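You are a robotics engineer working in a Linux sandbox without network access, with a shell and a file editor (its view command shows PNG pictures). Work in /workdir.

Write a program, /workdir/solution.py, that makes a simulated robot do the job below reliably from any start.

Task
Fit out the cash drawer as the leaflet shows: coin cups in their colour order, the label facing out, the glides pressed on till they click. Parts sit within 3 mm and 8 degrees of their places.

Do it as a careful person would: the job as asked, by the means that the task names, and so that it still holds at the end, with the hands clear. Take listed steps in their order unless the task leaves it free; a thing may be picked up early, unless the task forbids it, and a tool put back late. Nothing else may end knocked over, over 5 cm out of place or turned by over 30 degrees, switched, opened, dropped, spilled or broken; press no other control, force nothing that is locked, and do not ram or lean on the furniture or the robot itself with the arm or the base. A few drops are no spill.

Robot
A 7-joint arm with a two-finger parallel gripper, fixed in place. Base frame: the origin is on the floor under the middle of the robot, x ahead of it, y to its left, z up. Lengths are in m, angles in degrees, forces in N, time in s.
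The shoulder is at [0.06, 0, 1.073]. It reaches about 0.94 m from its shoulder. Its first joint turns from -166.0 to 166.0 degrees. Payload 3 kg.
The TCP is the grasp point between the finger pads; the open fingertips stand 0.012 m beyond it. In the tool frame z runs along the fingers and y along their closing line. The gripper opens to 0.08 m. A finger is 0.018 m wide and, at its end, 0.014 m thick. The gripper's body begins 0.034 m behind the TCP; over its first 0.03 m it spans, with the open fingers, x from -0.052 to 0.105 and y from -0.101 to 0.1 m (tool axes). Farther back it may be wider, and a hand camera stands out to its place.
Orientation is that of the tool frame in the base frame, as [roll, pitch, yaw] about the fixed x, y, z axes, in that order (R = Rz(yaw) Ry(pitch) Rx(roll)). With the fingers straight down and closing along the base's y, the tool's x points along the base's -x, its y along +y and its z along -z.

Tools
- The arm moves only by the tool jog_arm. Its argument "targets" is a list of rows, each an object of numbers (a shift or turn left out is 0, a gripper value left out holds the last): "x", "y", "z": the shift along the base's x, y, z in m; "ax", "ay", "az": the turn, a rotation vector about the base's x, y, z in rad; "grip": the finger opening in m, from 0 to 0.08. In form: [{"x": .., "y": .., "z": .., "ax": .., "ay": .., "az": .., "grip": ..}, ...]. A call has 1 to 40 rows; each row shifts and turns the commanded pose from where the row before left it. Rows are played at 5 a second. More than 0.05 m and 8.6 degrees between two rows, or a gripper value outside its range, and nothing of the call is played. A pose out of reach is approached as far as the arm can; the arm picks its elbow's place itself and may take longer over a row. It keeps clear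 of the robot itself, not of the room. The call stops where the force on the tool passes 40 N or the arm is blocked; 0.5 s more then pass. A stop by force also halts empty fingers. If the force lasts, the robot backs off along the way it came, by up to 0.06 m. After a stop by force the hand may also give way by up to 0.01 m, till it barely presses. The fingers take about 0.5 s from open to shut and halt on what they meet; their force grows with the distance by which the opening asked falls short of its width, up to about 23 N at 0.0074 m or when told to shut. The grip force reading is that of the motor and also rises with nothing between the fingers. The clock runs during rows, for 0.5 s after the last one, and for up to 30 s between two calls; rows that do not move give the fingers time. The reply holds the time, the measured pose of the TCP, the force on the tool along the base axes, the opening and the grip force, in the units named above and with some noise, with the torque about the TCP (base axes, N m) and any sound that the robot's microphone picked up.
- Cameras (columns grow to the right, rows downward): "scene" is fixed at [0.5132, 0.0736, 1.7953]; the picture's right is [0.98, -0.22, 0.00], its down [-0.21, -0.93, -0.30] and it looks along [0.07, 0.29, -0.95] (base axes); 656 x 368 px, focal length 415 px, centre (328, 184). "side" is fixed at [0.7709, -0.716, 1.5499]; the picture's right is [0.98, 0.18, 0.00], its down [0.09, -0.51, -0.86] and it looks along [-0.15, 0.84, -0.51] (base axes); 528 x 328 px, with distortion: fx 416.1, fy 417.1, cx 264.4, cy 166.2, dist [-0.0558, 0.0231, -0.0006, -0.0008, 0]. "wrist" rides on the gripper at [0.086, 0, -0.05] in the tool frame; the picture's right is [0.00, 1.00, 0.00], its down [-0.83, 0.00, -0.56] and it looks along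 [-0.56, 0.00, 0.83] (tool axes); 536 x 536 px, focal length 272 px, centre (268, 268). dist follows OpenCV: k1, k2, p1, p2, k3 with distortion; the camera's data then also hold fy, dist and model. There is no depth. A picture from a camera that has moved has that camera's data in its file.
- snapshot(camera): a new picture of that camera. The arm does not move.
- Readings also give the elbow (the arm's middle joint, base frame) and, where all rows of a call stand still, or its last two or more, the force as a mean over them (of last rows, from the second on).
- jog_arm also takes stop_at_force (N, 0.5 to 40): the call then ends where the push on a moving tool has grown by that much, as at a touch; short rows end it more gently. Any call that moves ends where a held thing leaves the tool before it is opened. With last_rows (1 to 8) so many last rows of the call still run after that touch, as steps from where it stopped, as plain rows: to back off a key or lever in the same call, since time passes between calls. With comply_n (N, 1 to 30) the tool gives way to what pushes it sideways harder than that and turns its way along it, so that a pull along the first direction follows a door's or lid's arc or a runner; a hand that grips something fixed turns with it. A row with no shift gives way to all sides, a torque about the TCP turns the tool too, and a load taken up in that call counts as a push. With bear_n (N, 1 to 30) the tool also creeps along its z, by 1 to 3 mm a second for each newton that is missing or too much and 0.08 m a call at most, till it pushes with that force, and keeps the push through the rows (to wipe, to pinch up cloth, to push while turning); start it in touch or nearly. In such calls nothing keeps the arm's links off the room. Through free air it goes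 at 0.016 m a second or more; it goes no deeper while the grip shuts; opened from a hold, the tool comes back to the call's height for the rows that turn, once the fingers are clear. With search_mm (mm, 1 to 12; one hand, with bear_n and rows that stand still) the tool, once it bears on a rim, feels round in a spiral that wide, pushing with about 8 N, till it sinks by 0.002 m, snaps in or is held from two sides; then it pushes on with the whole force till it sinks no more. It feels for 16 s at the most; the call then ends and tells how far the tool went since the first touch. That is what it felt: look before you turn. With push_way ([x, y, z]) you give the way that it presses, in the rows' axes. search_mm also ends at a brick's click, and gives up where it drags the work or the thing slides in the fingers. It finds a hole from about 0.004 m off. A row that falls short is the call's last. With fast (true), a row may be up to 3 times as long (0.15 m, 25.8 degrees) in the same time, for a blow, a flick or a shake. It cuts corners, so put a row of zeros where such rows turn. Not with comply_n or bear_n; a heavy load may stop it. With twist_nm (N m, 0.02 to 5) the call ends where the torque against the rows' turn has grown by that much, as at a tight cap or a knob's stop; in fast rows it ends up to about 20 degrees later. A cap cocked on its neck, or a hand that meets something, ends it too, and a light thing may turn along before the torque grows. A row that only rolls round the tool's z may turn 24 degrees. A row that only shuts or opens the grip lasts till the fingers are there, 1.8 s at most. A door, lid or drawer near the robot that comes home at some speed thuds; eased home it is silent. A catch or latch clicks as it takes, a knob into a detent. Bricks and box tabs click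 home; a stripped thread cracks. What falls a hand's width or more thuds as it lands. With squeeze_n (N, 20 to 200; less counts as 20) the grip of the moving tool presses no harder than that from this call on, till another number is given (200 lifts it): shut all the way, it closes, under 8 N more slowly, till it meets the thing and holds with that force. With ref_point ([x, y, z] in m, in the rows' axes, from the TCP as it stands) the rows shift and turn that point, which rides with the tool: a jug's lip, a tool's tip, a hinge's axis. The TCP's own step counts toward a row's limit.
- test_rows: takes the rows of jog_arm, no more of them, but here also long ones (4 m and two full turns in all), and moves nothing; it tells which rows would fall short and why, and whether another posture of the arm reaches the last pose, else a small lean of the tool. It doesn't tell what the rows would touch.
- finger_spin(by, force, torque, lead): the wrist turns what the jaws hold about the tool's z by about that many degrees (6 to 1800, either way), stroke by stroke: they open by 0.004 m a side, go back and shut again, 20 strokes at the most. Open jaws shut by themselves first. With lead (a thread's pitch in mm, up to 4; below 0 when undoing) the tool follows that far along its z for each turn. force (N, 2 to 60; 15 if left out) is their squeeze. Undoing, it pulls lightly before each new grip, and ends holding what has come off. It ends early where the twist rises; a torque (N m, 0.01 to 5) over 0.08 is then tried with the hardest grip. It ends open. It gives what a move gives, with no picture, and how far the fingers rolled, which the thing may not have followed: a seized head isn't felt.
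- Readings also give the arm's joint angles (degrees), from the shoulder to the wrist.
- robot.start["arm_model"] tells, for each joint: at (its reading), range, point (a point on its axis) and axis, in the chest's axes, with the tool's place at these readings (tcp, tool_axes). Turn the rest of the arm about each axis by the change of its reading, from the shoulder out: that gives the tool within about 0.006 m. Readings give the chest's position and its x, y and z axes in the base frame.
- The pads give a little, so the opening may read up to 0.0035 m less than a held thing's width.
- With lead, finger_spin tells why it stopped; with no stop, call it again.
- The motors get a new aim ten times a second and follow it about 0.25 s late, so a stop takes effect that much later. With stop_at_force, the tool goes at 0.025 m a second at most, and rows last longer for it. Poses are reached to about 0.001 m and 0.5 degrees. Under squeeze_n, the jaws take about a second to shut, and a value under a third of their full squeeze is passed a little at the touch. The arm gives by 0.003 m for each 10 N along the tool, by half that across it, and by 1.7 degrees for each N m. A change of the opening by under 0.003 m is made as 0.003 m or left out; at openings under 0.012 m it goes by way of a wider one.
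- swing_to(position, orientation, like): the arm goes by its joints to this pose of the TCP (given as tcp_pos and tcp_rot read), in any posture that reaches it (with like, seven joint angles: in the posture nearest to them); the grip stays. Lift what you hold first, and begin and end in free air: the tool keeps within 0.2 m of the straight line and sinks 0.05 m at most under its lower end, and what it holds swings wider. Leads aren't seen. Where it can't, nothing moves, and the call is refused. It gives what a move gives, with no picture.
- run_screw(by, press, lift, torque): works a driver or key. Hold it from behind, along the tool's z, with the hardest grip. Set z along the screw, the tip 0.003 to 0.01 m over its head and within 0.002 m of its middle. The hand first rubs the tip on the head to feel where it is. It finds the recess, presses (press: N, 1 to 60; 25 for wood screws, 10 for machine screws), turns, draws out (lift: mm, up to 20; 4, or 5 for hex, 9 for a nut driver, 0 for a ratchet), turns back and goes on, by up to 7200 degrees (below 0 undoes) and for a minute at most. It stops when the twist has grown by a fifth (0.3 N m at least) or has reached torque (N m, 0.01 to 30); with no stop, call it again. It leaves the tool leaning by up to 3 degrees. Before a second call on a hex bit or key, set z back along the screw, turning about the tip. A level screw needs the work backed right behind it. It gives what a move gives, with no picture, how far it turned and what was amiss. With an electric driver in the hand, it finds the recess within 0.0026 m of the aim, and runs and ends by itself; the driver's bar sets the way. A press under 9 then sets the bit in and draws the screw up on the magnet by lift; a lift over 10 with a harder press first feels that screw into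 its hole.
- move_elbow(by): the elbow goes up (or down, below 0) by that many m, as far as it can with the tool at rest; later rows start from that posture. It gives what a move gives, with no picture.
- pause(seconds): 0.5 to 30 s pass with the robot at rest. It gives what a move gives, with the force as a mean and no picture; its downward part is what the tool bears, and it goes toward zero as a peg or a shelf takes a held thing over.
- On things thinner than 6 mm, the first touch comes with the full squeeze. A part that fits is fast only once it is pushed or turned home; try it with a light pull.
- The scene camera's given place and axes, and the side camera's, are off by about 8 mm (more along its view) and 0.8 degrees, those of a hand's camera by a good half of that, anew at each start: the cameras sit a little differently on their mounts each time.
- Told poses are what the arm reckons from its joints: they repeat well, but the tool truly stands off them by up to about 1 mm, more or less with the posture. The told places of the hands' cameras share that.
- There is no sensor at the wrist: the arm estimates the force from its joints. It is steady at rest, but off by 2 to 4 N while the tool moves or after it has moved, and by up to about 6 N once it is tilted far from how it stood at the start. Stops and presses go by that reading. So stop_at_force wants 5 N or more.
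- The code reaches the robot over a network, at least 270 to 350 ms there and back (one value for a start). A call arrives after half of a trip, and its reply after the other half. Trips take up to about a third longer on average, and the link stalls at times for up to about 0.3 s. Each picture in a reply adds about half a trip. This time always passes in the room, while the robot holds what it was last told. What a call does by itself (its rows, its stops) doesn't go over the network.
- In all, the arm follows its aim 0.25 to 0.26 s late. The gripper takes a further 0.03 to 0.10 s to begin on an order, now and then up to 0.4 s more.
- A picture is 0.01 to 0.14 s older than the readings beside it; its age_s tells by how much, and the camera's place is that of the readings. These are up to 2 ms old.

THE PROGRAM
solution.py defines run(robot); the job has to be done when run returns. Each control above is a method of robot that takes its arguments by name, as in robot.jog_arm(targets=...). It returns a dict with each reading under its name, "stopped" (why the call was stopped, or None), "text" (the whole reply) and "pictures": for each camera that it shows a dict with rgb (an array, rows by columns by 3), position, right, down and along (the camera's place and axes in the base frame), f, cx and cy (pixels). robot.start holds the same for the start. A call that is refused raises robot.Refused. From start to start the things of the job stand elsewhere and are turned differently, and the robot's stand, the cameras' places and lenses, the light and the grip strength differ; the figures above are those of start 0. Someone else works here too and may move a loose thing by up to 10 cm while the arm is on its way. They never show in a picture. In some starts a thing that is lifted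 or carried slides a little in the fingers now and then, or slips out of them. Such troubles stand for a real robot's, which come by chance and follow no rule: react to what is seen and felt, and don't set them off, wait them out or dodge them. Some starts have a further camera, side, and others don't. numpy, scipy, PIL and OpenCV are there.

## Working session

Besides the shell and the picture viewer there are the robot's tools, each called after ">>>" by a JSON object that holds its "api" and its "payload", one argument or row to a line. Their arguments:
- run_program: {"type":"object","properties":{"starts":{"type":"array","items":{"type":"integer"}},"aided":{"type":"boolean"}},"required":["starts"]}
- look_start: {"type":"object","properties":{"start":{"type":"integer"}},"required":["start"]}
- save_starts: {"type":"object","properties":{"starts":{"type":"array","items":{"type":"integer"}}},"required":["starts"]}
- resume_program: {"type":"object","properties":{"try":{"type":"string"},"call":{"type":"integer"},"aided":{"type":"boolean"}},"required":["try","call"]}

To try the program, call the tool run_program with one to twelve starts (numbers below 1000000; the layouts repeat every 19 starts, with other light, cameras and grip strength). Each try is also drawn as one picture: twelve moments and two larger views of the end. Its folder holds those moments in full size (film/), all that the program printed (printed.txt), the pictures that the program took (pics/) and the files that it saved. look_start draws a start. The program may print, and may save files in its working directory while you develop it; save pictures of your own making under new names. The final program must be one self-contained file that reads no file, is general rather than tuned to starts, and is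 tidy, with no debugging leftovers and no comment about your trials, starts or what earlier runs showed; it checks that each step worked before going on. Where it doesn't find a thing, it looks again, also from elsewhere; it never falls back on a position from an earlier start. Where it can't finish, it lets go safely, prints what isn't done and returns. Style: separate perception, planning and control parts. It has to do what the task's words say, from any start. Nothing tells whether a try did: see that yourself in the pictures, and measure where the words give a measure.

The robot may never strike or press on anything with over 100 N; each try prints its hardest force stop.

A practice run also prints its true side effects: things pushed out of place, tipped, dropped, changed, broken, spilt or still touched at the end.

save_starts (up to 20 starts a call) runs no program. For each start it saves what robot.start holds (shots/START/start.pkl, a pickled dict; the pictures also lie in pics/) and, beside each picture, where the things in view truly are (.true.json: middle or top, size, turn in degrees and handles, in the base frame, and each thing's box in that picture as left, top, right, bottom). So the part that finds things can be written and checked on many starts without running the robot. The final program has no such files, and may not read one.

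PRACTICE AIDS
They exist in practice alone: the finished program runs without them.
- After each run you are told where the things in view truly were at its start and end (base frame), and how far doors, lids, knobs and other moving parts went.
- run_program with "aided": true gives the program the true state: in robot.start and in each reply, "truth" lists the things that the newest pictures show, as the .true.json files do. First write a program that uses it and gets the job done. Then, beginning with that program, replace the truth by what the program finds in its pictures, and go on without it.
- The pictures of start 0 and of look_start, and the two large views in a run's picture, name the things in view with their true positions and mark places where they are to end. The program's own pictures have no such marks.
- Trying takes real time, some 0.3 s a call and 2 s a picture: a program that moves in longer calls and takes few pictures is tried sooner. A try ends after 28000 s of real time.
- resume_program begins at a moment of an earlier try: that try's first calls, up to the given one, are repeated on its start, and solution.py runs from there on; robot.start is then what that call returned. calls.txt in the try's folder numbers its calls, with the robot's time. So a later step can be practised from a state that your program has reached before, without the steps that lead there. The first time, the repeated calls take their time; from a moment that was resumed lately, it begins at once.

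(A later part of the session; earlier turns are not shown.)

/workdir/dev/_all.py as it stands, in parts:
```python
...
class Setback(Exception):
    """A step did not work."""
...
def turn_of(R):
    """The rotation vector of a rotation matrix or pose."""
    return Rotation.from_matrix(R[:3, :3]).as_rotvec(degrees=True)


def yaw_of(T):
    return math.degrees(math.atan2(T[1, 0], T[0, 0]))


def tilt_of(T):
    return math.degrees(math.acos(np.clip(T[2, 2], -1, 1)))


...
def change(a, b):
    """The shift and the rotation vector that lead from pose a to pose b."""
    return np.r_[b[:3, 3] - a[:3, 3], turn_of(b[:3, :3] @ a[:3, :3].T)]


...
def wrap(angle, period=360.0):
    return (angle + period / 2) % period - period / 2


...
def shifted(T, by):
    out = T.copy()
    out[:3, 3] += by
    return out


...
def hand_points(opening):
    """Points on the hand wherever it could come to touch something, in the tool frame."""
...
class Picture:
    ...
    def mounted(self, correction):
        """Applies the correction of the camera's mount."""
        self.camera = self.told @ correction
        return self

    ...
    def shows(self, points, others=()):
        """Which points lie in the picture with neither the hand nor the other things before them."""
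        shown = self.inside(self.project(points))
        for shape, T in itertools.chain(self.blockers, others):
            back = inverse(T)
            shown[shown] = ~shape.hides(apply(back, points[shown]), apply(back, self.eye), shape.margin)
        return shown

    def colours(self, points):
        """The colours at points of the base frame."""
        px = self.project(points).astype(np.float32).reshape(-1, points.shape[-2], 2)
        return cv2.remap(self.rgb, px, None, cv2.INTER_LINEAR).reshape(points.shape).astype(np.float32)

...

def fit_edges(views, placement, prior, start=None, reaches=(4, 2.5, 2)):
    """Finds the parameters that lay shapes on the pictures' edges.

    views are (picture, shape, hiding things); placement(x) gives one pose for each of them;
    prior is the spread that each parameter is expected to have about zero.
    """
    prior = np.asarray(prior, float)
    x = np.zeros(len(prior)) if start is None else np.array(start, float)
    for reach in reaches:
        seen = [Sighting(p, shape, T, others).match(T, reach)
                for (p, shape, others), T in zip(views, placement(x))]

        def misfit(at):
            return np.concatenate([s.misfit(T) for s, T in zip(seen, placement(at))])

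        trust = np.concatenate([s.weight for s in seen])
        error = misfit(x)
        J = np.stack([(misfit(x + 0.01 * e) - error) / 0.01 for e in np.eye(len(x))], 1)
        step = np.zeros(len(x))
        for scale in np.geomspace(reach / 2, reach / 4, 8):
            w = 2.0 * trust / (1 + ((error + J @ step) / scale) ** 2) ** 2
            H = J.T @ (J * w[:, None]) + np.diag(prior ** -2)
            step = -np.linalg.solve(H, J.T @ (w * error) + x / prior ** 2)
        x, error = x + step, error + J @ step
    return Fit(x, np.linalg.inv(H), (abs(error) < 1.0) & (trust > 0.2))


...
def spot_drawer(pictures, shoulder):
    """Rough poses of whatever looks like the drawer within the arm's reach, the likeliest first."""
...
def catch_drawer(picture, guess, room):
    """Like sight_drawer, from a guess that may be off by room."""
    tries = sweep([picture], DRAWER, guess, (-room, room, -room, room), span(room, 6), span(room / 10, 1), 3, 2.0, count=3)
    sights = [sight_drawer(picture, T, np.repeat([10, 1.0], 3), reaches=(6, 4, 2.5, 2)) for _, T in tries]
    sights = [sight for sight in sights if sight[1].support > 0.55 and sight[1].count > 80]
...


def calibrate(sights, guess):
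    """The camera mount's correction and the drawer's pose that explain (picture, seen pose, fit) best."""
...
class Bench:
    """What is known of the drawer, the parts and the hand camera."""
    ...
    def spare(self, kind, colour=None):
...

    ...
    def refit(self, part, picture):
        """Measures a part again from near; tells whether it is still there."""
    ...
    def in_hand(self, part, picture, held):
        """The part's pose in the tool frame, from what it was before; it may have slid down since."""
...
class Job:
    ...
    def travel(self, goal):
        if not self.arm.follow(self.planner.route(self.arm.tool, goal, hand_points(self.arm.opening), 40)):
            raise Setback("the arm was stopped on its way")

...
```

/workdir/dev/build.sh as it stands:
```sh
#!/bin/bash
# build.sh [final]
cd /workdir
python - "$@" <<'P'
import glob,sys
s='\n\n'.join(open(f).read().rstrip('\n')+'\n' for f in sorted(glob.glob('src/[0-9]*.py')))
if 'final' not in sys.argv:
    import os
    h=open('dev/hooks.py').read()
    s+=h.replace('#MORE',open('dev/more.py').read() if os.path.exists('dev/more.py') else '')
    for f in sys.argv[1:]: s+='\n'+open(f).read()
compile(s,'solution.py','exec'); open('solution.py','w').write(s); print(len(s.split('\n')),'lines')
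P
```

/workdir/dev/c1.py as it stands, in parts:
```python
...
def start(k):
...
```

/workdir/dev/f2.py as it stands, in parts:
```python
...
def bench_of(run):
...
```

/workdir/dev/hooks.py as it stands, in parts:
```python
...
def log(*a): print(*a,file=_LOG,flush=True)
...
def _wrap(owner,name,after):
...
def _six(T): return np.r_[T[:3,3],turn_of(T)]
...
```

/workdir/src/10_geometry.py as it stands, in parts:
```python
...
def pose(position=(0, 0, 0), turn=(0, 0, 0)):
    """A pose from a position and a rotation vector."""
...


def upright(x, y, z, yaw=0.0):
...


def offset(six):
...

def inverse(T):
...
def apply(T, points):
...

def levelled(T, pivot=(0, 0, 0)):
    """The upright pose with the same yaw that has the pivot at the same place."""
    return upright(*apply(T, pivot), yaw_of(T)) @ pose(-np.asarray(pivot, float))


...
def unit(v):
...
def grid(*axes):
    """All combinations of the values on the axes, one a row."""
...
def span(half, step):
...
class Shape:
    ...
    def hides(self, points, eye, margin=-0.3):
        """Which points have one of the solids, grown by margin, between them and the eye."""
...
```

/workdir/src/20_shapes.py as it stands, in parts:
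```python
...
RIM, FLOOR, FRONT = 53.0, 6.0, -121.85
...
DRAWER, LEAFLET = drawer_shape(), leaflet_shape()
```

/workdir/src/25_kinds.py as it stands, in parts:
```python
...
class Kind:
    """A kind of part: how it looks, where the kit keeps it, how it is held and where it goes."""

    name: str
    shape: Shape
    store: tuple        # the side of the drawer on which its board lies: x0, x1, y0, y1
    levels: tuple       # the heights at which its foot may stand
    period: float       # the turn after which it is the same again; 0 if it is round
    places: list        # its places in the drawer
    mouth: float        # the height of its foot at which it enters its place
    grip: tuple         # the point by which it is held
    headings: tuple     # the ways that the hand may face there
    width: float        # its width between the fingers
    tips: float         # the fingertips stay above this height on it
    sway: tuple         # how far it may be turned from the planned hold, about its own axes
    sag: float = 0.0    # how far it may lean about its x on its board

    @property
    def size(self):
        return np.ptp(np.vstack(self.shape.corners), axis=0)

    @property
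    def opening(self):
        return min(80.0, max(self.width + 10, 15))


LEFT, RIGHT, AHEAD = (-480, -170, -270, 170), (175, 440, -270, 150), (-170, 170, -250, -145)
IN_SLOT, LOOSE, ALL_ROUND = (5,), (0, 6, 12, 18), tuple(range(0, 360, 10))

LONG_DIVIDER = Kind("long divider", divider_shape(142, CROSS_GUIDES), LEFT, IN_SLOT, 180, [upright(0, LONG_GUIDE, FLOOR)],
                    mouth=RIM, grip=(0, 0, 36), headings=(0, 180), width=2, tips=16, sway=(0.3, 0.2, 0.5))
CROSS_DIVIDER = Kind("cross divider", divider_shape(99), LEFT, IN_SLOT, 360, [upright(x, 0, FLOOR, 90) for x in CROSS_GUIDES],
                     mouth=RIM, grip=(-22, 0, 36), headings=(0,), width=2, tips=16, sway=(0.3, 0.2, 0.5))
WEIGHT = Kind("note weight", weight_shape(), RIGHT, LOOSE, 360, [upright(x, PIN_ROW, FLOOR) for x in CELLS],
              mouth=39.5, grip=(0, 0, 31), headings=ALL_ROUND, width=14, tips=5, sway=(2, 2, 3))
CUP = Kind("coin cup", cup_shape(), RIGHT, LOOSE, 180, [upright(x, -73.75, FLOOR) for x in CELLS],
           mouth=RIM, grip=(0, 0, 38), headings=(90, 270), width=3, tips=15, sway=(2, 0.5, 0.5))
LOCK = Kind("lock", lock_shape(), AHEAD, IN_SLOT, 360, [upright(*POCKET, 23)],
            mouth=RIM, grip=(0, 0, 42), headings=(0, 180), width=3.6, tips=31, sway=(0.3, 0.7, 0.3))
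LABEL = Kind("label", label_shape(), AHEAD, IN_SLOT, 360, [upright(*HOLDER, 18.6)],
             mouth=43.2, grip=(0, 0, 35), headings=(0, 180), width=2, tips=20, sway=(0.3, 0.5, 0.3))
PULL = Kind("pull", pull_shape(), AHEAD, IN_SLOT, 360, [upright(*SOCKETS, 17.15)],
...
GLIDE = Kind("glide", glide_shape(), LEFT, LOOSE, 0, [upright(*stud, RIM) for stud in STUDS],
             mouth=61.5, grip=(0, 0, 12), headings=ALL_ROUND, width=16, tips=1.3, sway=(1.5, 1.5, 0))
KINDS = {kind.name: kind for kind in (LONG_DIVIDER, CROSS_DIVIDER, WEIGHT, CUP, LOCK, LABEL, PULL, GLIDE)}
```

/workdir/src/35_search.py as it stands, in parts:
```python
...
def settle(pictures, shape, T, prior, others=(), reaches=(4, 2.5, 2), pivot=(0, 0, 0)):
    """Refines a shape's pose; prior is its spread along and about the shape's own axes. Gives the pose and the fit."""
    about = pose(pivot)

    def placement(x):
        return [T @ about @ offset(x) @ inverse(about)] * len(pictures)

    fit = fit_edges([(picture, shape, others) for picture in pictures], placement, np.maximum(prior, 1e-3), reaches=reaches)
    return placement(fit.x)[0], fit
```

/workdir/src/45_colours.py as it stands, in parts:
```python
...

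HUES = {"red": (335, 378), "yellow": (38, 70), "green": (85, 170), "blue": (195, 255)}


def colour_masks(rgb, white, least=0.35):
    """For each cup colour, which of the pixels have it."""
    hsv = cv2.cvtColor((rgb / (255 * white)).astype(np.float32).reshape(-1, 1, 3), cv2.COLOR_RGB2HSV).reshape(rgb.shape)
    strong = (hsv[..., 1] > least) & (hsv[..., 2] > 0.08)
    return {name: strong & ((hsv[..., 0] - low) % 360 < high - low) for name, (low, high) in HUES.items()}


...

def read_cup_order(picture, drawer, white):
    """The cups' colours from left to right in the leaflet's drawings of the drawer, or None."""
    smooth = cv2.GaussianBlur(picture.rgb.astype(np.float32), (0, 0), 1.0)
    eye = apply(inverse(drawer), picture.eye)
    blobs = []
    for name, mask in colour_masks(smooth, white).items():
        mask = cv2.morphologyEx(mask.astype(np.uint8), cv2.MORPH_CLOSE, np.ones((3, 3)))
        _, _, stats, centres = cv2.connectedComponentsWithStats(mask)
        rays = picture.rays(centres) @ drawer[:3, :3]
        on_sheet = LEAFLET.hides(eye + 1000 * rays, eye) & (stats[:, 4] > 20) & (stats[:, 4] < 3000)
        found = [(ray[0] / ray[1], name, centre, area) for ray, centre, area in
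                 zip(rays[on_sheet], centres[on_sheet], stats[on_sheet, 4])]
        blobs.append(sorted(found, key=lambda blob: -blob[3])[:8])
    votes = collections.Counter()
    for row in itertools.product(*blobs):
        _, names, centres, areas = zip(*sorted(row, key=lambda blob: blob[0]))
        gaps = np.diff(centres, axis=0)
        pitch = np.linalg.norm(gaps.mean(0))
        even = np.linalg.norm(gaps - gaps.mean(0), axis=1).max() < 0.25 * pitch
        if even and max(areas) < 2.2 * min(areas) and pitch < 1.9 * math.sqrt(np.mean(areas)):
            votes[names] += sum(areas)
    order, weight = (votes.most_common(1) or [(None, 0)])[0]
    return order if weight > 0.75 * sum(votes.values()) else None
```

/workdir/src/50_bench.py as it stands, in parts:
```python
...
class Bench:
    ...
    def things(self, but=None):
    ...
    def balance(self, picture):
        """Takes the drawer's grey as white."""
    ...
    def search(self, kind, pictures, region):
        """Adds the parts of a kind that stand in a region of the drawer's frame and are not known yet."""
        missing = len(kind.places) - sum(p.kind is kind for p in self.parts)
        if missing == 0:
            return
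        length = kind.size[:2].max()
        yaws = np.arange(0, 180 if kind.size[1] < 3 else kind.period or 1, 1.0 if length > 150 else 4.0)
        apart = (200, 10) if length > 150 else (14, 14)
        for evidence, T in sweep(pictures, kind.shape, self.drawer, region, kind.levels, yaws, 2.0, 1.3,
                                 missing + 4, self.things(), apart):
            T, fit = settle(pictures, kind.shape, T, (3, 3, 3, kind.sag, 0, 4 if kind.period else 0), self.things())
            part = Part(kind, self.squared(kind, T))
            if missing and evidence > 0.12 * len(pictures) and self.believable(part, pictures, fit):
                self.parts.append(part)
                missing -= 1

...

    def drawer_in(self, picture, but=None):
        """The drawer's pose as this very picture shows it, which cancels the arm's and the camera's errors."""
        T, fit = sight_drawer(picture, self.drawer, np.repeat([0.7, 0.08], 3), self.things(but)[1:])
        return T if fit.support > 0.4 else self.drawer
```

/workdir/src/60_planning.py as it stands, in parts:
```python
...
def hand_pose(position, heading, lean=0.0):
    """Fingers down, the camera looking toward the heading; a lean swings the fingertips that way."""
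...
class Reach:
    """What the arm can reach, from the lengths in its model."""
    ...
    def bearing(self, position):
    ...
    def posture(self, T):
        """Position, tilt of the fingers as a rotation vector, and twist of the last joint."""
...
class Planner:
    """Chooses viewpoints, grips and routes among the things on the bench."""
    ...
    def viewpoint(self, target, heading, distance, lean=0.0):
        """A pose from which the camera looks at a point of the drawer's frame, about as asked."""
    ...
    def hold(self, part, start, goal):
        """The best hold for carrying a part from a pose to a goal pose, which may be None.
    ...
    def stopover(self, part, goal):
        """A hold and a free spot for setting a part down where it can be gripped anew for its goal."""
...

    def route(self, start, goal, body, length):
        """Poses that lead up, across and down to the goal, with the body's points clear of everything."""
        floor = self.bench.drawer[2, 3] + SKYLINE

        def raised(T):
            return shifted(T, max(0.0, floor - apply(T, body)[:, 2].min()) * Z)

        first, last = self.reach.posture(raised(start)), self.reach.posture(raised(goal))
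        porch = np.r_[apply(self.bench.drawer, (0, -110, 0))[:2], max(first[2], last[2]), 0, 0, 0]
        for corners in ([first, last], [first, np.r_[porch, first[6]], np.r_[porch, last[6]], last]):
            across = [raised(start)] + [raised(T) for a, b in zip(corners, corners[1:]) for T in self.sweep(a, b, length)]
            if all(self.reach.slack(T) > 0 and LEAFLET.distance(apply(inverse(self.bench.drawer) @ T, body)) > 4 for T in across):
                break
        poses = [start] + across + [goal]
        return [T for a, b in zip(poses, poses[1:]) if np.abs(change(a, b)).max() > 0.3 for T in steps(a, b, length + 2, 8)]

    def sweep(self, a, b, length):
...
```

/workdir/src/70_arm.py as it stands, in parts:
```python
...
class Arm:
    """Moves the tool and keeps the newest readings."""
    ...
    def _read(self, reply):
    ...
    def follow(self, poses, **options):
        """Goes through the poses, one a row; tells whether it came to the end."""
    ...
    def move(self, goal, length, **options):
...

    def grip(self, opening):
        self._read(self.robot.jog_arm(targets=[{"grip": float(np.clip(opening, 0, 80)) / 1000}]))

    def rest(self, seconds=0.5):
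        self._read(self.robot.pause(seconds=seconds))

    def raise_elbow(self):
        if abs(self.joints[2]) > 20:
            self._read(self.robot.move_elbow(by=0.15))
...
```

View /workdir/view/b.png

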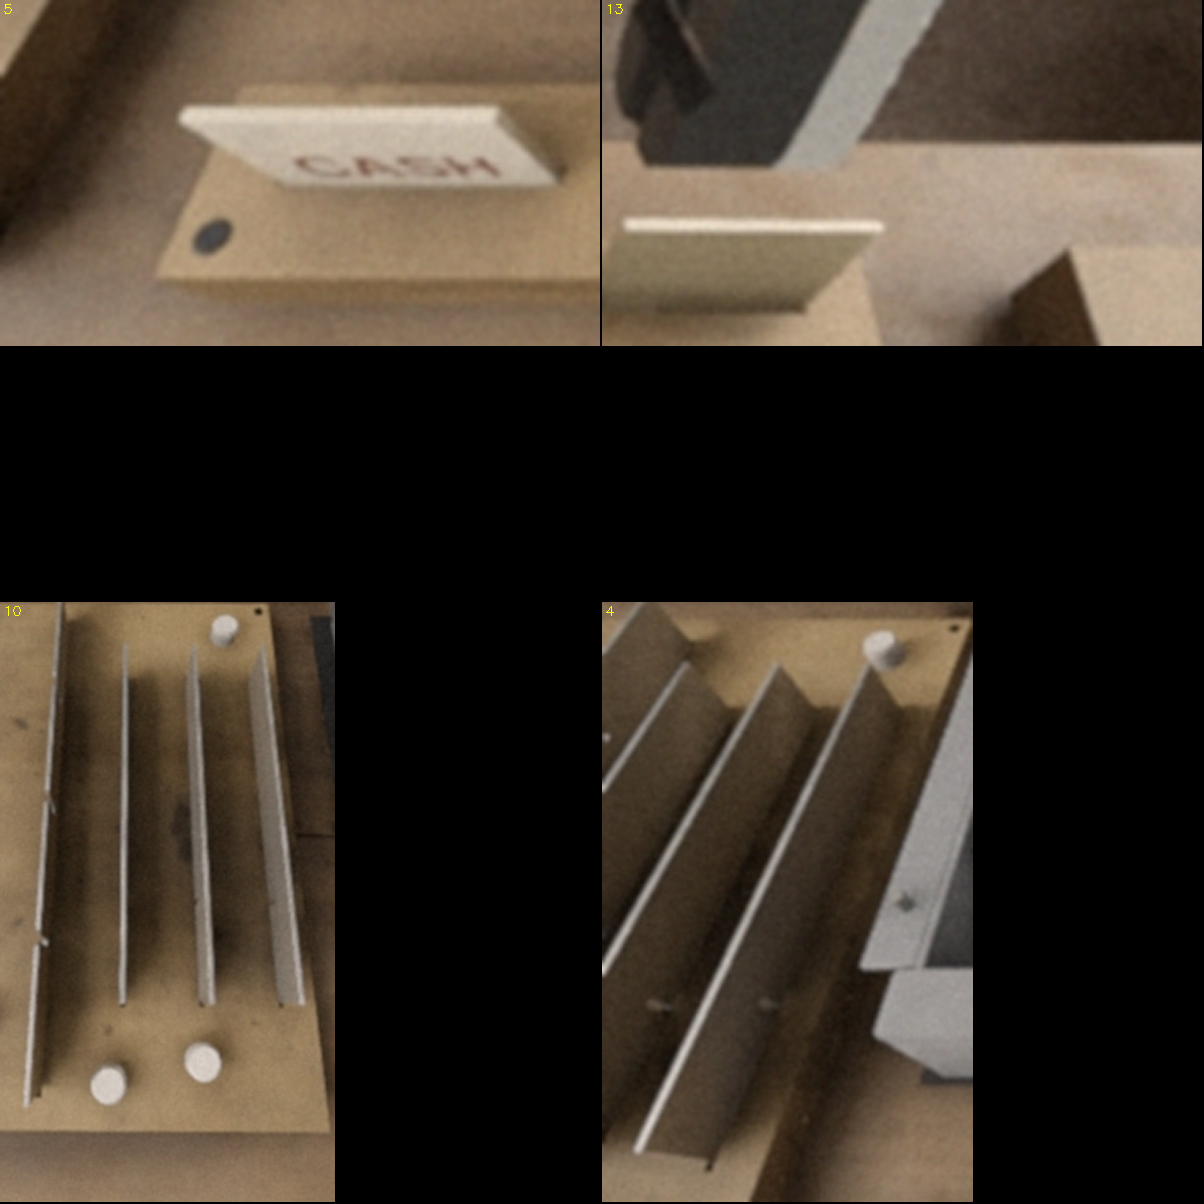

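```bash
cd /workdir; python - <<'P'
import re
def sub(f,a,b,n=1):
    s=open(f).read(); assert s.count(a)>=1,(f,a); open(f,'w').write(s.replace(a,b))
sub('src/45_colours.py','''HUES = {"red": (335, 378), "yellow": (38, 70), "green": (85, 170), "blue": (195, 255)}


def colour_masks(rgb, white, least=0.35):
    """For each cup colour, which of the pixels have it."""
    hsv = cv2.cvtColor((rgb / (255 * white)).astype(np.float32).reshape(-1, 1, 3), cv2.COLOR_RGB2HSV).reshape(rgb.shape)
    strong = (hsv[..., 1] > least) & (hsv[..., 2] > 0.08)
    return {name: strong & ((hsv[..., 0] - low) % 360 < high - low) for name, (low, high) in HUES.items()}
''','''HUES = {"red": (335, 378, 0.35), "yellow": (38, 70, 0.38), "green": (80, 170, 0.22), "blue": (195, 255, 0.28)}


def colour_masks(rgb, white, strictness=1.0):
    """For each cup colour, which of the pixels have its hue and enough saturation."""
    hsv = cv2.cvtColor((rgb / (255 * white)).astype(np.float32).reshape(-1, 1, 3), cv2.COLOR_RGB2HSV).reshape(rgb.shape)
    return {name: ((hsv[..., 0] - low) % 360 < high - low) & (hsv[..., 1] > least * strictness) & (hsv[..., 2] > 0.08)
            for name, (low, high, least) in HUES.items()}
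''')
s=open('src/45_colours.py').read()
s=s[:s.index('def read_cup_order')]+'''def leaflet_patches(picture, drawer, mask):
    """The largest patches of a mask that lie on the leaflet, as (how far right, centre, area)."""
    mask = cv2.morphologyEx(mask.astype(np.uint8), cv2.MORPH_CLOSE, np.ones((3, 3)))
    _, _, stats, centres = cv2.connectedComponentsWithStats(mask)
    eye, rays, areas = apply(inverse(drawer), picture.eye), picture.rays(centres) @ drawer[:3, :3], stats[:, 4]
    keep = np.flatnonzero(LEAFLET.hides(eye + 1000 * rays, eye) & (areas > 20) & (areas < 3000))
    return [(rays[i, 0] / rays[i, 1], centres[i], areas[i]) for i in keep[np.argsort(-areas[keep])][:7]]


def read_cup_order(picture, drawer, white):
    """The cups' colours from left to right in the leaflet's drawings of the drawer, or None."""
    smooth = cv2.GaussianBlur(picture.rgb.astype(np.float32), (0, 0), 1.0)
    votes = collections.Counter()
    for strictness in (0.7, 1.0, 1.3):
        patches = [[(*patch, name) for patch in leaflet_patches(picture, drawer, mask)]
                   for name, mask in colour_masks(smooth, white, strictness).items()]
        for row in itertools.product(*patches):
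            _, centres, areas, names = zip(*sorted(row, key=lambda patch: patch[0]))
            gaps = np.diff(centres, axis=0)
            pitch = np.linalg.norm(gaps.mean(0))
            even = np.linalg.norm(gaps - gaps.mean(0), axis=1).max() < 0.25 * pitch
            if even and max(areas) < 2.2 * min(areas) and pitch < 1.9 * math.sqrt(np.mean(areas)):
                votes[names] += sum(areas)
    order, weight = (votes.most_common(1) or [(None, 0)])[0]
    return order if weight > 0.75 * sum(votes.values()) else None


def print_on(pictures, T):
    """How strongly print shows on the front of a label at this pose."""
    points = apply(T, grid(span(17, 0.7), [-1], np.arange(17, 24)))
    marks = [0.0]
    for picture in pictures:
        if unit(apply(inverse(T), picture.eye))[1] < -0.3 and picture.shows(points).all():
            tone = np.log(picture.colours(points)[:, 1] + 8).reshape(-1, 7)
            marks.append(abs(tone[4:] - tone[:-4]).mean())
    return max(marks)
'''
open('src/45_colours.py','w').write(s)

sub('src/10_geometry.py','''def levelled(T, pivot=(0, 0, 0)):''','''def about(pivot, six):
    """A shift and a turn about the pivot."""
    return pose(pivot) @ offset(six) @ pose(-np.asarray(pivot, float))


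def levelled(T, pivot=(0, 0, 0)):''')
sub('src/35_search.py','''    about = pose(pivot)

    def placement(x):
        return [T @ about @ offset(x) @ inverse(about)] * len(pictures)
''','''    def placement(x):
        return [T @ about(pivot, x)] * len(pictures)
''')
sub('src/25_kinds.py','sag: float = 0.0    # how far it may lean about its x on its board','sag: float = 0.0    # how far it leans about its x on its board')
sub('src/25_kinds.py','sag=4)','sag=3)')
sub('src/25_kinds.py','grip=(-22, 0, 36)','grip=(13, 0, 36)')
sub('src/50_bench.py','''            T, fit = settle(pictures, kind.shape, T, (3, 3, 3, kind.sag, 0, 4 if kind.period else 0), self.things())
''','''            T, fit = settle(pictures, kind.shape, T @ about(kind.grip, (0, 0, 0, kind.sag, 0, 0)),
                            (3, 3, 3, kind.sag / 3, 0, 4 if kind.period else 0), self.things(), pivot=kind.grip)
''')
sub('src/50_bench.py','''    def drawer_in(self, picture, but=None):''','''    def drawer_in(self, picture):''')
sub('src/50_bench.py','''self.things(but)[1:])''','''self.things()[1:])''')
P
cd dev; python f2.py 009_start0 009_start10; cat > l2.py <<'P'
from f2 import *
for run in ('009_start0','009_start10'):
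    R,P,b=bench_of(run); P=[p for p in P if p.tool is not None][2:12]; D=b.drawer; b.balance(P[0])
    b.search(LABEL,[P[i] for i in (0,1,9)],AHEAD); T=b.parts[0].pose
    print([round(print_on([p],T),3) for p in P],[round(print_on([p],T@upright(0,0,0,180)),3) for p in P])
P
python l2.py
```

```text
[1.02 1.   0.98] [('yellow', 'red', 'green', 'blue'), ('yellow', 'red', 'green', 'blue')]
long divider None [-332.08  -52.88    5.  ] [ 0.  0. 90.] (360, 0, 0) 0.0s
cross divider None [-291.93  -54.58    5.  ] [ 0.   -0.   89.98] (360, 0, 90) 0.0s
cross divider None [-251.85  -54.8     5.  ] [ 0.   -0.   89.96] (360, 0, 90) 0.0s
cross divider None [-211.85  -54.74    5.  ] [-0.    0.   89.91] (360, 0, 90) 0.0s
glide None [-297.93 -189.02   18.  ] [-0. -0. -0.] (140, 0, -70) 1.0s
glide None [-253.54 -179.62   18.  ] [-0. -0.  0.] (110, 0, -40) 1.1s
glide None [-368.09 -163.13   18.  ] [-0.  0.  0.] (150, 0, -80) 1.1s
glide None [-227.32   76.03   18.  ] [ 0. -0. -0.] (90, 12, -10) 0.5s
coin cup blue [239.32 -88.69  12.  ] [  0.    -0.   170.55] (270, 0, 180) 0.0s
coin cup green [233.49  47.45  12.  ] [0.   0.   1.18] (90, 16, 0) 0.0s
coin cup yellow [247.3  -23.34  12.  ] [-0.    0.   -3.03] (90, 0, 0) 0.0s
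coin cup red [ 237.99 -166.61   12.  ] [ 0.   -0.    0.56] (90, 0, 0) 0.0s
note weight None [323.97 -74.08  12.  ] [ 0.    0.   90.48] (90, 12, 0) 1.1s
note weight None [381.92 -18.28  12.  ] [  0.     0.   -87.39] None 0.4s
note weight None [356.09  39.88  12.  ] [   0.    -0.  -120.8] None 0.2s
note weight None [ 304.61 -121.69   12.  ] [-0.    0.   76.04] (90, 12, 0) 1.4s
lock None [ 109.96 -194.82    5.  ] [ 0.    0.   -0.26] (360, 0, 0) 0.1s
label None [-110.03 -194.98    5.  ] [-0.   -0.    0.23] (180, 0, 0) 0.0s
pull None [   0.24 -185.31    4.52] [ 4.78 -0.    0.06] (90, 0, 0) 0.0s
[0.99 1.   1.01] [('yellow', 'red', 'green', 'blue'), ('yellow', 'red', 'green', 'blue')]
long divider None [-332.13  -52.44    5.  ] [  0.     0.   -89.99] (180, 0, 180) 0.1s
cross divider None [-292.11  -53.9     5.  ] [ 0.   -0.   90.02] (360, 0, 90) 0.0s
cross divider None [-252.13  -56.26    5.  ] [ 0.   -0.   89.99] (360, 0, 90) 0.0s
cross divider None [-212.15  -54.27    5.  ] [ 0.   -0.   90.01] (360, 0, 90) 0.0s
glide None [-288.06 -194.35   18.  ] [ 0. -0. -0.] (130, 0, -60) 1.0s
glide None [-284.79   89.6    18.  ] [-0. -0. -0.] (100, 0, -30) 0.9s
glide None [-363.2   -62.74   18.  ] [ 0.  0. -0.] (160, 0, -90) 0.9s
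glide None [-378.58 -153.23   18.  ] [0. 0. 0.] (130, 0, -60) 1.0s
coin cup green [237.76  52.65  12.  ] [ 0.    0.   -0.04] (90, 0, 0) 0.0s
coin cup blue [ 227.32 -105.25   12.  ] [-0.    0.   -3.59] (90, 0, 0) 0.0s
coin cup yellow [238.33 -31.32  12.  ] [-0.    0.    6.46] (90, 0, 0) 0.0s
coin cup red [ 242.39 -183.93   12.  ] [ 0.   -0.   63.61] (270, 0, 180) 0.0s
note weight None [298.36   0.42  12.  ] [ 0.   -0.   89.21] (90, 0, 0) 0.8s
note weight None [ 299.45 -110.56   12.  ] [ 0.   -0.   94.66] (90, 0, 0) 0.8s
note weight None [303.96  57.89  12.  ] [ 0.    0.   88.39] (90, 0, 0) 0.8s
note weight None [ 314.26 -164.22   12.  ] [ 0.   0.  97.4] (90, 0, 0) 0.8s
lock None [ 110.24 -194.87    5.  ] [ 0.    0.   -0.22] (360, 0, 0) 0.1s
label None [-110.06 -194.93    5.  ] [-0.   -0.    0.19] (180, 0, 0) 0.0s
pull None [   0.31 -186.21    4.4 ] [ 3.18 -0.    0.08] (90, 0, 0) 0.0s
[0.0, 0.0, 0.0, 0.0, 0.0, 0.0, 0.0, 0.0, 0.0, 0.0] [0.0, 0.0, 0.0, 0.0, 0.0, 0.0, 0.0, np.float32(0.022), np.float32(0.021), np.float32(0.02)]
[0.0, 0.0, 0.0, 0.0, 0.0, 0.0, 0.0, 0.0, 0.0, 0.0] [0.0, 0.0, 0.0, 0.0, 0.0, 0.0, 0.0, 0.0, np.float32(0.019), np.float32(0.011)]
```

```bash
cd /workdir; sed -i 's/\[1\] < -0.3 and picture.shows(points).all()/[1] < -0.2 and picture.shows(points).all()/' src/45_colours.py; (cd dev; python l2.py)
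rm src/80_job.py
cat > src/75_hand.py <<'P'
# ----------------------------------------------------------------------------
# Control: taking, carrying, fitting and pressing a part
# ----------------------------------------------------------------------------

TOUCH = 8.0


class Hand:
    """The arm among the things on the bench, with the part that it holds."""

    def __init__(self, arm, planner):
        self.arm, self.planner, self.bench = arm, planner, planner.bench
        self.part = self.held = None

    def travel(self, goal):
        body = hand_points(round(self.arm.opening))
        if self.part:
            body = np.vstack([body, apply(self.held, np.vstack(self.part.kind.shape.corners))])
        if not self.arm.follow(self.planner.route(self.arm.tool, goal, body, 20 if self.part else 40)):
            raise Setback("the arm was stopped on its way")

    def picture(self):
        return self.arm.picture().mounted(self.bench.mount)

    def look(self, *view):
        self.arm.grip(80)
        self.travel(self.planner.viewpoint(*view))
        return self.picture()

    def approach(self, goal, heights):
        """Comes down toward the goal in stages, each of which takes out the arm's error; False at a touch."""
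        for height in heights:
            stage = shifted(goal, height * Z)
            if not self.arm.move(stage, np.clip((self.arm.tool[2, 3] - stage[2, 3]) / 4, 1.0, 5.0), stop_at_force=TOUCH):
                return False
        return True

    def height(self):
        """The height of the held part's foot in the drawer's frame."""
        return (self.arm.tool @ self.held)[2, 3] - self.bench.drawer[2, 3]

    def sight(self, part, plan):
        """Hovers over a part and measures it; gives what plan() gives for its true pose."""
        for _ in range(3):
            grip, goal = plan()
            before = levelled(part.pose, part.kind.grip) @ grip
            self.arm.grip(part.kind.opening)
            self.travel(shifted(before, 55 * Z))
            if not self.bench.refit(part, self.picture()):
                break
            if abs(change(before, levelled(part.pose, part.kind.grip) @ grip)).max() < 3:
                return grip, goal
        raise Setback(f"the {part.kind.name} is not where it was")

    def take(self, part, grip):
        arm, kind = self.arm, part.kind
        if not self.approach(levelled(part.pose, kind.grip) @ grip, (26, 16, 6, 0)):
            raise Setback(f"the fingers met something over the {kind.name}")
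        arm.grip(0)
        if not kind.grasped(arm.opening):
            raise Setback(f"the fingers missed the {kind.name}")
        miss = inverse(arm.tool) @ part.pose @ grip
        self.part, self.held = part, offset(np.r_[miss[:3, 3], turn_of(miss)] * (1, 0, 1, 0, 1, 0)) @ inverse(grip)
        if not arm.move(shifted(arm.tool, 20 * Z), 4):
            raise Setback(f"the {kind.name} did not come up")

    def measure(self):
        """Looks at the held part and the drawer together; gives the drawer's pose."""
        picture = self.picture()
        if not self.part.kind.grasped(self.arm.opening):
            raise Setback(f"the {self.part.kind.name} slipped out")
        self.held = self.bench.in_hand(self.part, picture, self.held)
        self.part.pose = picture.tool @ self.held
        return self.bench.drawer_in(picture)

    def insert(self, place):
        """Lowers the held part into a place of the drawer's frame."""
        arm, kind = self.arm, self.part.kind
        entry = shifted(place, (kind.mouth - place[2, 3]) * Z)
        last = kind.release_height(place)
        for attempt in range(4):
            self.travel(self.bench.drawer @ shifted(entry, (max(0.0, RIM - kind.mouth) + 14) * Z) @ inverse(self.held))
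            mouth = self.measure() @ entry @ inverse(self.held)
            if self.approach(mouth, (9, 5.5, 2)):
                arm.move(shifted(arm.tool, (last - self.height()) * Z), 1.5, stop_at_force=TOUCH)
            if self.height() > kind.mouth - 3 and attempt and kind.size[0] < 150:
                arm.feel(2.5, 10)
                arm.move(shifted(arm.tool, min(0.0, last - self.height()) * Z), 1.5, stop_at_force=TOUCH)
            if self.height() < last + kind.spare:
                return
            arm.move(shifted(arm.tool, (kind.mouth + 6 - self.height()) * Z), 3)
        raise Setback(f"the {kind.name} does not go in")

    def set_down(self, spot):
        """Stands the held part at a pose on a board."""
        self.travel(shifted(spot, 30 * Z) @ inverse(self.held))
        self.measure()
        self.approach(spot @ inverse(self.held), (12, 4, -3))
        self.release(spot)

    def release(self, at):
        self.arm.grip(self.part.kind.opening)
        self.part.pose, self.part, self.held = at, None, None

    def press(self, part):
        """Presses on the top of a part with the fingertips; gives how far it stands above its place."""
        arm, kind = self.arm, part.kind
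        tool = self.planner.press_pose(part, arm.tool)
        arm.move(shifted(arm.tool, (tool[2, 3] + 14 - arm.tool[2, 3]) * Z), 8)
        arm.grip(kind.press[0])
        arm.move(shifted(tool, 14 * Z), 8)
        arm.move(shifted(tool, -(kind.press[1] / 2 + 4) * Z), 1.2, stop_at_force=kind.press[1])
        return arm.tool[2, 3] - tool[2, 3]
P
cat > src/80_job.py <<'P'
# ----------------------------------------------------------------------------
# Control: the steps of the job
# ----------------------------------------------------------------------------

# A view is the point looked at, the heading, the distance and the lean, in the drawer's frame.
OVERVIEW = ((0, -20, 30), 90, 300, 0)
SURVEY = [(AHEAD, ((0, -150, 30), 90, 200, 0)), (None, ((150, -40, 30), 10, 230, 0)),
          (RIGHT, ((300, -50, 20), 10, 270, -15)), (RIGHT, ((290, -60, 20), 90, 280, -15)),
          (LEAFLET, ((90, 170, 100), 90, 240, 25)),
          (LEFT, ((-290, -60, 20), 90, 280, -15)), (LEFT, ((-300, -50, 20), 180, 280, -15)),
          (None, ((-140, -40, 30), 180, 230, 15)), (AHEAD, ((0, -130, 30), 270, 200, -15))]


class Job:
    def __init__(self, robot):
        self.arm, self.reach = Arm(robot), Reach(robot.start)
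        self.cameras = list(robot.start["pictures"])
        self.bench = Bench(self.arm.picture())
        self.planner = Planner(self.reach, self.bench)
        self.hand = Hand(self.arm, self.planner)
        self.order = None

    def find_drawer(self):
        """Spots the drawer with all cameras, from several stands of the arm if need be, and confirms it from near."""
        arm, reach = self.arm, self.reach
        ahead = reach.bearing(arm.tool[:3, 3])
        for turn in (0, -45, 45, 0, -90, 90):
            for guess in spot_drawer([arm.picture(camera) for camera in self.cameras], reach.shoulder)[:2]:
                self.bench.drawer = guess
                picture = self.hand.look(*OVERVIEW)
                sight = catch_drawer(picture, guess, 42)
                if sight:
                    return picture, *sight
            stand = reach.posture(hand_pose(apply(upright(*reach.shoulder, ahead + turn), (330, 0, 90)), ahead + turn))
            arm.move(shifted(arm.tool, max(0.0, stand[2] - arm.tool[2, 3]) * Z), 40)
            arm.follow(self.planner.sweep(reach.posture(arm.tool), stand, 40))
        raise Setback("the drawer was not found")

    def survey(self):
        """Looks at the drawer from all round to measure it and the camera; finds the parts and reads the leaflet."""
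        bench, sights = self.bench, [self.find_drawer()]
        overview, seen, _ = sights[0]
        guess, pictures = upright(*seen[:3, 3], yaw_of(seen)), collections.defaultdict(list, {AHEAD: [overview]})
        for subject, view in SURVEY:
            bench.mount, bench.drawer = calibrate(sights, guess)
            self.arm.raise_elbow()
            picture = self.hand.look(*view)
            pictures[subject].append(picture)
            sight = catch_drawer(picture, bench.drawer, 15)
            if sight:
                sights.append((picture, *sight))
        bench.mount, bench.drawer = calibrate(sights, guess)
        for picture in itertools.chain(*pictures.values()):
            picture.mounted(bench.mount)
        bench.balance(overview)
        for kind in KINDS.values():
            bench.search(kind, pictures[kind.store], kind.store)
        self.order = read_cup_order(pictures[LEAFLET][0], bench.drawer, bench.white)

    def fit(self, kind, place, colour):
        bench, hand, planner = self.bench, self.hand, self.planner
        part = min(bench.spare(kind, colour), key=lambda p: np.linalg.norm(p.pose[:3, 3] - self.reach.shoulder))
        goal = bench.drawer @ place
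        if planner.hold(part, part.pose, goal) is None:
            grip, spot = hand.sight(part, lambda: planner.stopover(part, goal))
            hand.take(part, grip)
            hand.set_down(spot)
        grip, goal = hand.sight(part, lambda: planner.hold(part, part.pose, goal))
        if kind.levels is LOOSE:
            bench.spots.append(part.pose[:3, 3])
        hand.take(part, grip)
        hand.insert(inverse(bench.drawer) @ goal)
        hand.release(goal)
        part.fitted = True
        hand.press(part)

    def run(self):
        self.survey()
        for kind in KINDS.values():
            for i, place in enumerate(kind.places):
                self.fit(kind, place, self.order[i] if kind is CUP else None)
        self.hand.look(*OVERVIEW)


def run(robot):
    Job(robot).run()
P
python - <<'P'
def sub(f,a,b):
    s=open(f).read(); assert s.count(a)>=1,(f,a); open(f,'w').write(s.replace(a,b))
sub('src/25_kinds.py','''    sag: float = 0.0 ''','''    press: tuple        # the fingers' opening and force for pressing it home
    spare: float        # how far above its seat it may be let go
    sag: float = 0.0 ''')
sub('src/25_kinds.py','''        return min(80.0, max(self.width + 10, 15))
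''','''        return min(80.0, max(self.width + 10, 15))

    def grasped(self, opening):
        return max(0.35 * self.width, self.width - 4) < opening < self.width + 2

    def release_height(self, place):
        """The height to which the hand lowers its foot."""
        return RIM + 13.5 - self.grip[2] if self is LABEL else place[2, 3] - 1.5
''')
sub('src/25_kinds.py','tips=16, sway=(0.3, 0.2, 0.5))','tips=16, sway=(0.3, 0.2, 0.5), press=(0, 10), spare=8)')
sub('src/25_kinds.py','sway=(2, 2, 3))','sway=(2, 2, 3), press=(0, 6), spare=15)')
sub('src/25_kinds.py','sway=(2, 0.5, 0.5))','sway=(2, 0.5, 0.5), press=(0, 6), spare=8)')
sub('src/25_kinds.py','sway=(0.3, 0.7, 0.3))','sway=(0.3, 0.7, 0.3), press=(0, 20), spare=20)')
sub('src/25_kinds.py','sway=(0.3, 0.5, 0.3))','sway=(0.3, 0.5, 0.3), press=(0, 10), spare=5)')
sub('src/25_kinds.py','sway=(3, 1, 0.5), sag=3)','sway=(3, 1, 0.5), press=(50, 20), spare=14, sag=3)')
sub('src/25_kinds.py','sway=(1.5, 1.5, 0))','sway=(1.5, 1.5, 0), press=(0, 32), spare=7)')
sub('src/60_planning.py','''    def route(self''','''    def press_pose(self, part, tool):
        """The tool, turned as it is, with its fingertips on the top of a part at its place."""
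        kind = part.kind
        low = np.clip(-40 * tool[2, 0], -7, 7)
        aside = 6 if kind.width < 5 else 0
        top = apply(part.pose, (36 if kind is LONG_DIVIDER else 0, 0, kind.size[2]))
        return shifted(tool, top - apply(tool, (low, aside, 12)))

    def route(self''')
sub('src/70_arm.py','''    def grip(self, opening):
        self._read(self.robot.jog_arm(targets=[{"grip": float(np.clip(opening, 0, 80)) / 1000}]))
''','''    def grip(self, opening):
        if abs(opening - self.opening) > 1:
            self._read(self.robot.jog_arm(targets=[{"grip": opening / 1000}]))

    def feel(self, width, force):
        """Bears down and feels round for a hole."""
        self._read(self.robot.jog_arm(targets=[{"z": 0.0}] * 5, bear_n=force, search_mm=width, push_way=[0, 0, -1]))
''')
P
cat > dev/more.py <<'P'
def _loc(T): return inverse(_ST['job'].bench.drawer)@T
def _truth(part):
    tr=_ST['robot'].truth
    if not tr: return ''
    L=tr if isinstance(tr,list) else sum([v for v in tr.values() if isinstance(v,list)],[])
    c=np.vstack(part.kind.shape.corners); mid=apply(part.pose,(c.min(0)+c.max(0))/2); D=_ST['job'].bench.drawer
    L=[t for t in L if isinstance(t,dict) and 'centre' in t and part.kind.name.split()[-1] in t['name']]
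    if not L: return ''
    t=min(L,key=lambda t:np.linalg.norm(1000*np.array(t['centre'])-mid))
    return f"est-true {(mid-1000*np.array(t['centre']))@D[:3,:3]} tilt {t['tilt']}"
def _ov(*it): _SH[-1].setdefault('overlay',[]).extend(it)
_fits=[]
_wrap(_G,'fit_edges',lambda r,*a,**k:_fits.append(r))
def _refit(f):
    def g(s,part,picture):
        b=part.pose; _fits.clear(); r=f(s,part,picture); _ov((part.kind.name,part.pose))
        log('  refit',part.kind.name,r,_six(inverse(b)@part.pose),[(round(x.support,2),x.count) for x in _fits],_truth(part)); return r
    return g
Bench.refit=_refit(Bench.refit)
def _inhand(f):
    def g(s,part,picture,held):
        _fits.clear(); r=f(s,part,picture,held); _ov((part.kind.name,picture.tool@r))
        log('  in_hand',_six(inverse(held)@r),[(round(x.support,2),x.count) for x in _fits],_truth(dataclasses.replace(part,pose=picture.tool@r))); return r
    return g
Bench.in_hand=_inhand(Bench.in_hand)
def _din(r,s,p):
    _ov(('drawer',r)); at=p.tool[:3,3].copy(); at[2]=s.drawer[2,3]+50; q=apply(inverse(s.drawer),at)
    log('  drawer_in',apply(inverse(s.drawer)@r,q)-q,turn_of(inverse(s.drawer)@r),round(_fits[-1].support,2),_fits[-1].count)
_wrap(Bench,'drawer_in',_din)
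_wrap(Hand,'press',lambda r,s,p:log('  PRESSED',p.kind.name,round(r,2)))
_wrap(Hand,'insert',lambda r,s,p:log('  INSERTED',s.part.kind.name,_six(inverse(s.bench.drawer@p)@s.arm.tool@s.held)))
_wrap(Hand,'take',lambda r,s,p,g:log('  TAKEN',p.kind.name,p.colour,_six(_loc(p.pose)),'heading',round(wrap(yaw_of(_loc(s.arm.tool))+180)),'lean',round(180-tilt_of(s.arm.tool)),_six(s.held@g)))
_wrap(Job,'survey',lambda r,s:log('  SURVEY',s.order,len(s.bench.parts)))
P
dev/build.sh
```

```text
[0.0, np.float32(0.127), 0.0, 0.0, 0.0, 0.0, 0.0, 0.0, 0.0, 0.0] [0.0, 0.0, 0.0, 0.0, 0.0, 0.0, 0.0, np.float32(0.022), np.float32(0.021), np.float32(0.02)]
[0.0, np.float32(0.187), 0.0, 0.0, 0.0, 0.0, 0.0, 0.0, 0.0, 0.0] [0.0, 0.0, 0.0, 0.0, 0.0, 0.0, 0.0, 0.0, np.float32(0.019), np.float32(0.011)]
1427 lines
```

>>> {"api": "run_program", "payload": {
  "starts": [10],
  "aided": true
}}

```text
start 10: the program ran to its end; ended at 309 s after 134 calls; force stops 1, the hardest at 40 N; side effects: cd weight0 is still touched; picture: runs/010_start10/film.png
truly, at the start (base frame, m): long divider middle [0.2, 0.585, 0.767], turned 45.0 degrees; cross divider middle [0.284, 0.499, 0.767], turned 45.0 degrees; cross divider middle [0.255, 0.527, 0.767], turned 45.0 degrees; cross divider middle [0.227, 0.555, 0.767], turned 45.0 degrees; yellow coin cup middle [0.619, 0.197, 0.775], turned -39.0 degrees; note weight middle [0.604, 0.029, 0.77], turned 52.0 degrees; red coin cup middle [0.514, 0.086, 0.775], turned -161.0 degrees; note weight middle [0.631, 0.076, 0.77], turned 50.0 degrees; green coin cup middle [0.677, 0.256, 0.775], turned -45.0 degrees; note weight middle [0.706, 0.154, 0.77], turned 44.0 degrees; blue coin cup middle [0.559, 0.152, 0.775], turned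 -49.0 degrees; note weight middle [0.75, 0.19, 0.77], turned 44.0 degrees; drawer lock middle [0.41, 0.17, 0.767], turned -45.0 degrees; drawer pull middle [0.331, 0.245, 0.759], turned -45.0 degrees; cash label middle [0.257, 0.327, 0.764], turned -45.0 degrees; drawer glide middle [0.131, 0.453, 0.764], turned 46.0 degrees
truly, at the end (base frame, m): long divider middle [0.439, 0.355, 0.768], turned -45.0 degrees; cross divider middle [0.422, 0.439, 0.768], turned 45.0 degrees; cross divider middle [0.473, 0.388, 0.768], turned 45.0 degrees; cross divider middle [0.524, 0.337, 0.768], turned 45.0 degrees; yellow coin cup middle [0.619, 0.197, 0.775], turned -39.0 degrees; note weight middle [0.604, 0.029, 0.77], turned 52.0 degrees; red coin cup middle [0.514, 0.086, 0.775], turned -161.0 degrees; note weight middle [0.631, 0.076, 0.77], turned 50.0 degrees; green coin cup middle [0.677, 0.256, 0.775], turned -45.0 degrees; note weight middle [0.706, 0.154, 0.77], turned 44.0 degrees; blue coin cup middle [0.559, 0.152, 0.775], turned -49.0 degrees; note weight middle [0.75, 0.19, 0.77], turned 44.0 degrees; drawer lock middle [0.41, 0.17, 0.767], turned -45.0 degrees; drawer pull middle [0.331, 0.245, 0.759], turned -45.0 degrees; cash label middle [0.257, 0.327, 0.764], turned -45.0 degrees; drawer glide middle [0.131, 0.453, 0.764], turned 46.0 degrees
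ile "solution.py", line 1344, in run
    Job(robot).run()
    ~~~~~~~~~~~~~~^^
  File "solution.py", line 1339, in run
    self.fit(kind, place, self.order[i] if kind is CUP else None)
    ~~~~~~~~^^^^^^^^^^^^^^^^^^^^^^^^^^^^^^^^^^^^^^^^^^^^^^^^^^^^^
  File "solution.py", line 1329, in fit
    hand.take(part, grip)
    ~~~~~~~~~^^^^^^^^^^^^
  File "solution.py", line 1372, in g
    try: r=f(*a,**k)
           ~^^^^^^^^
  File "solution.py", line 1201, in take
    raise Setback(f"the fingers met something over the {kind.name}")
<run_path>.Setback: the fingers met something over the note weight
```

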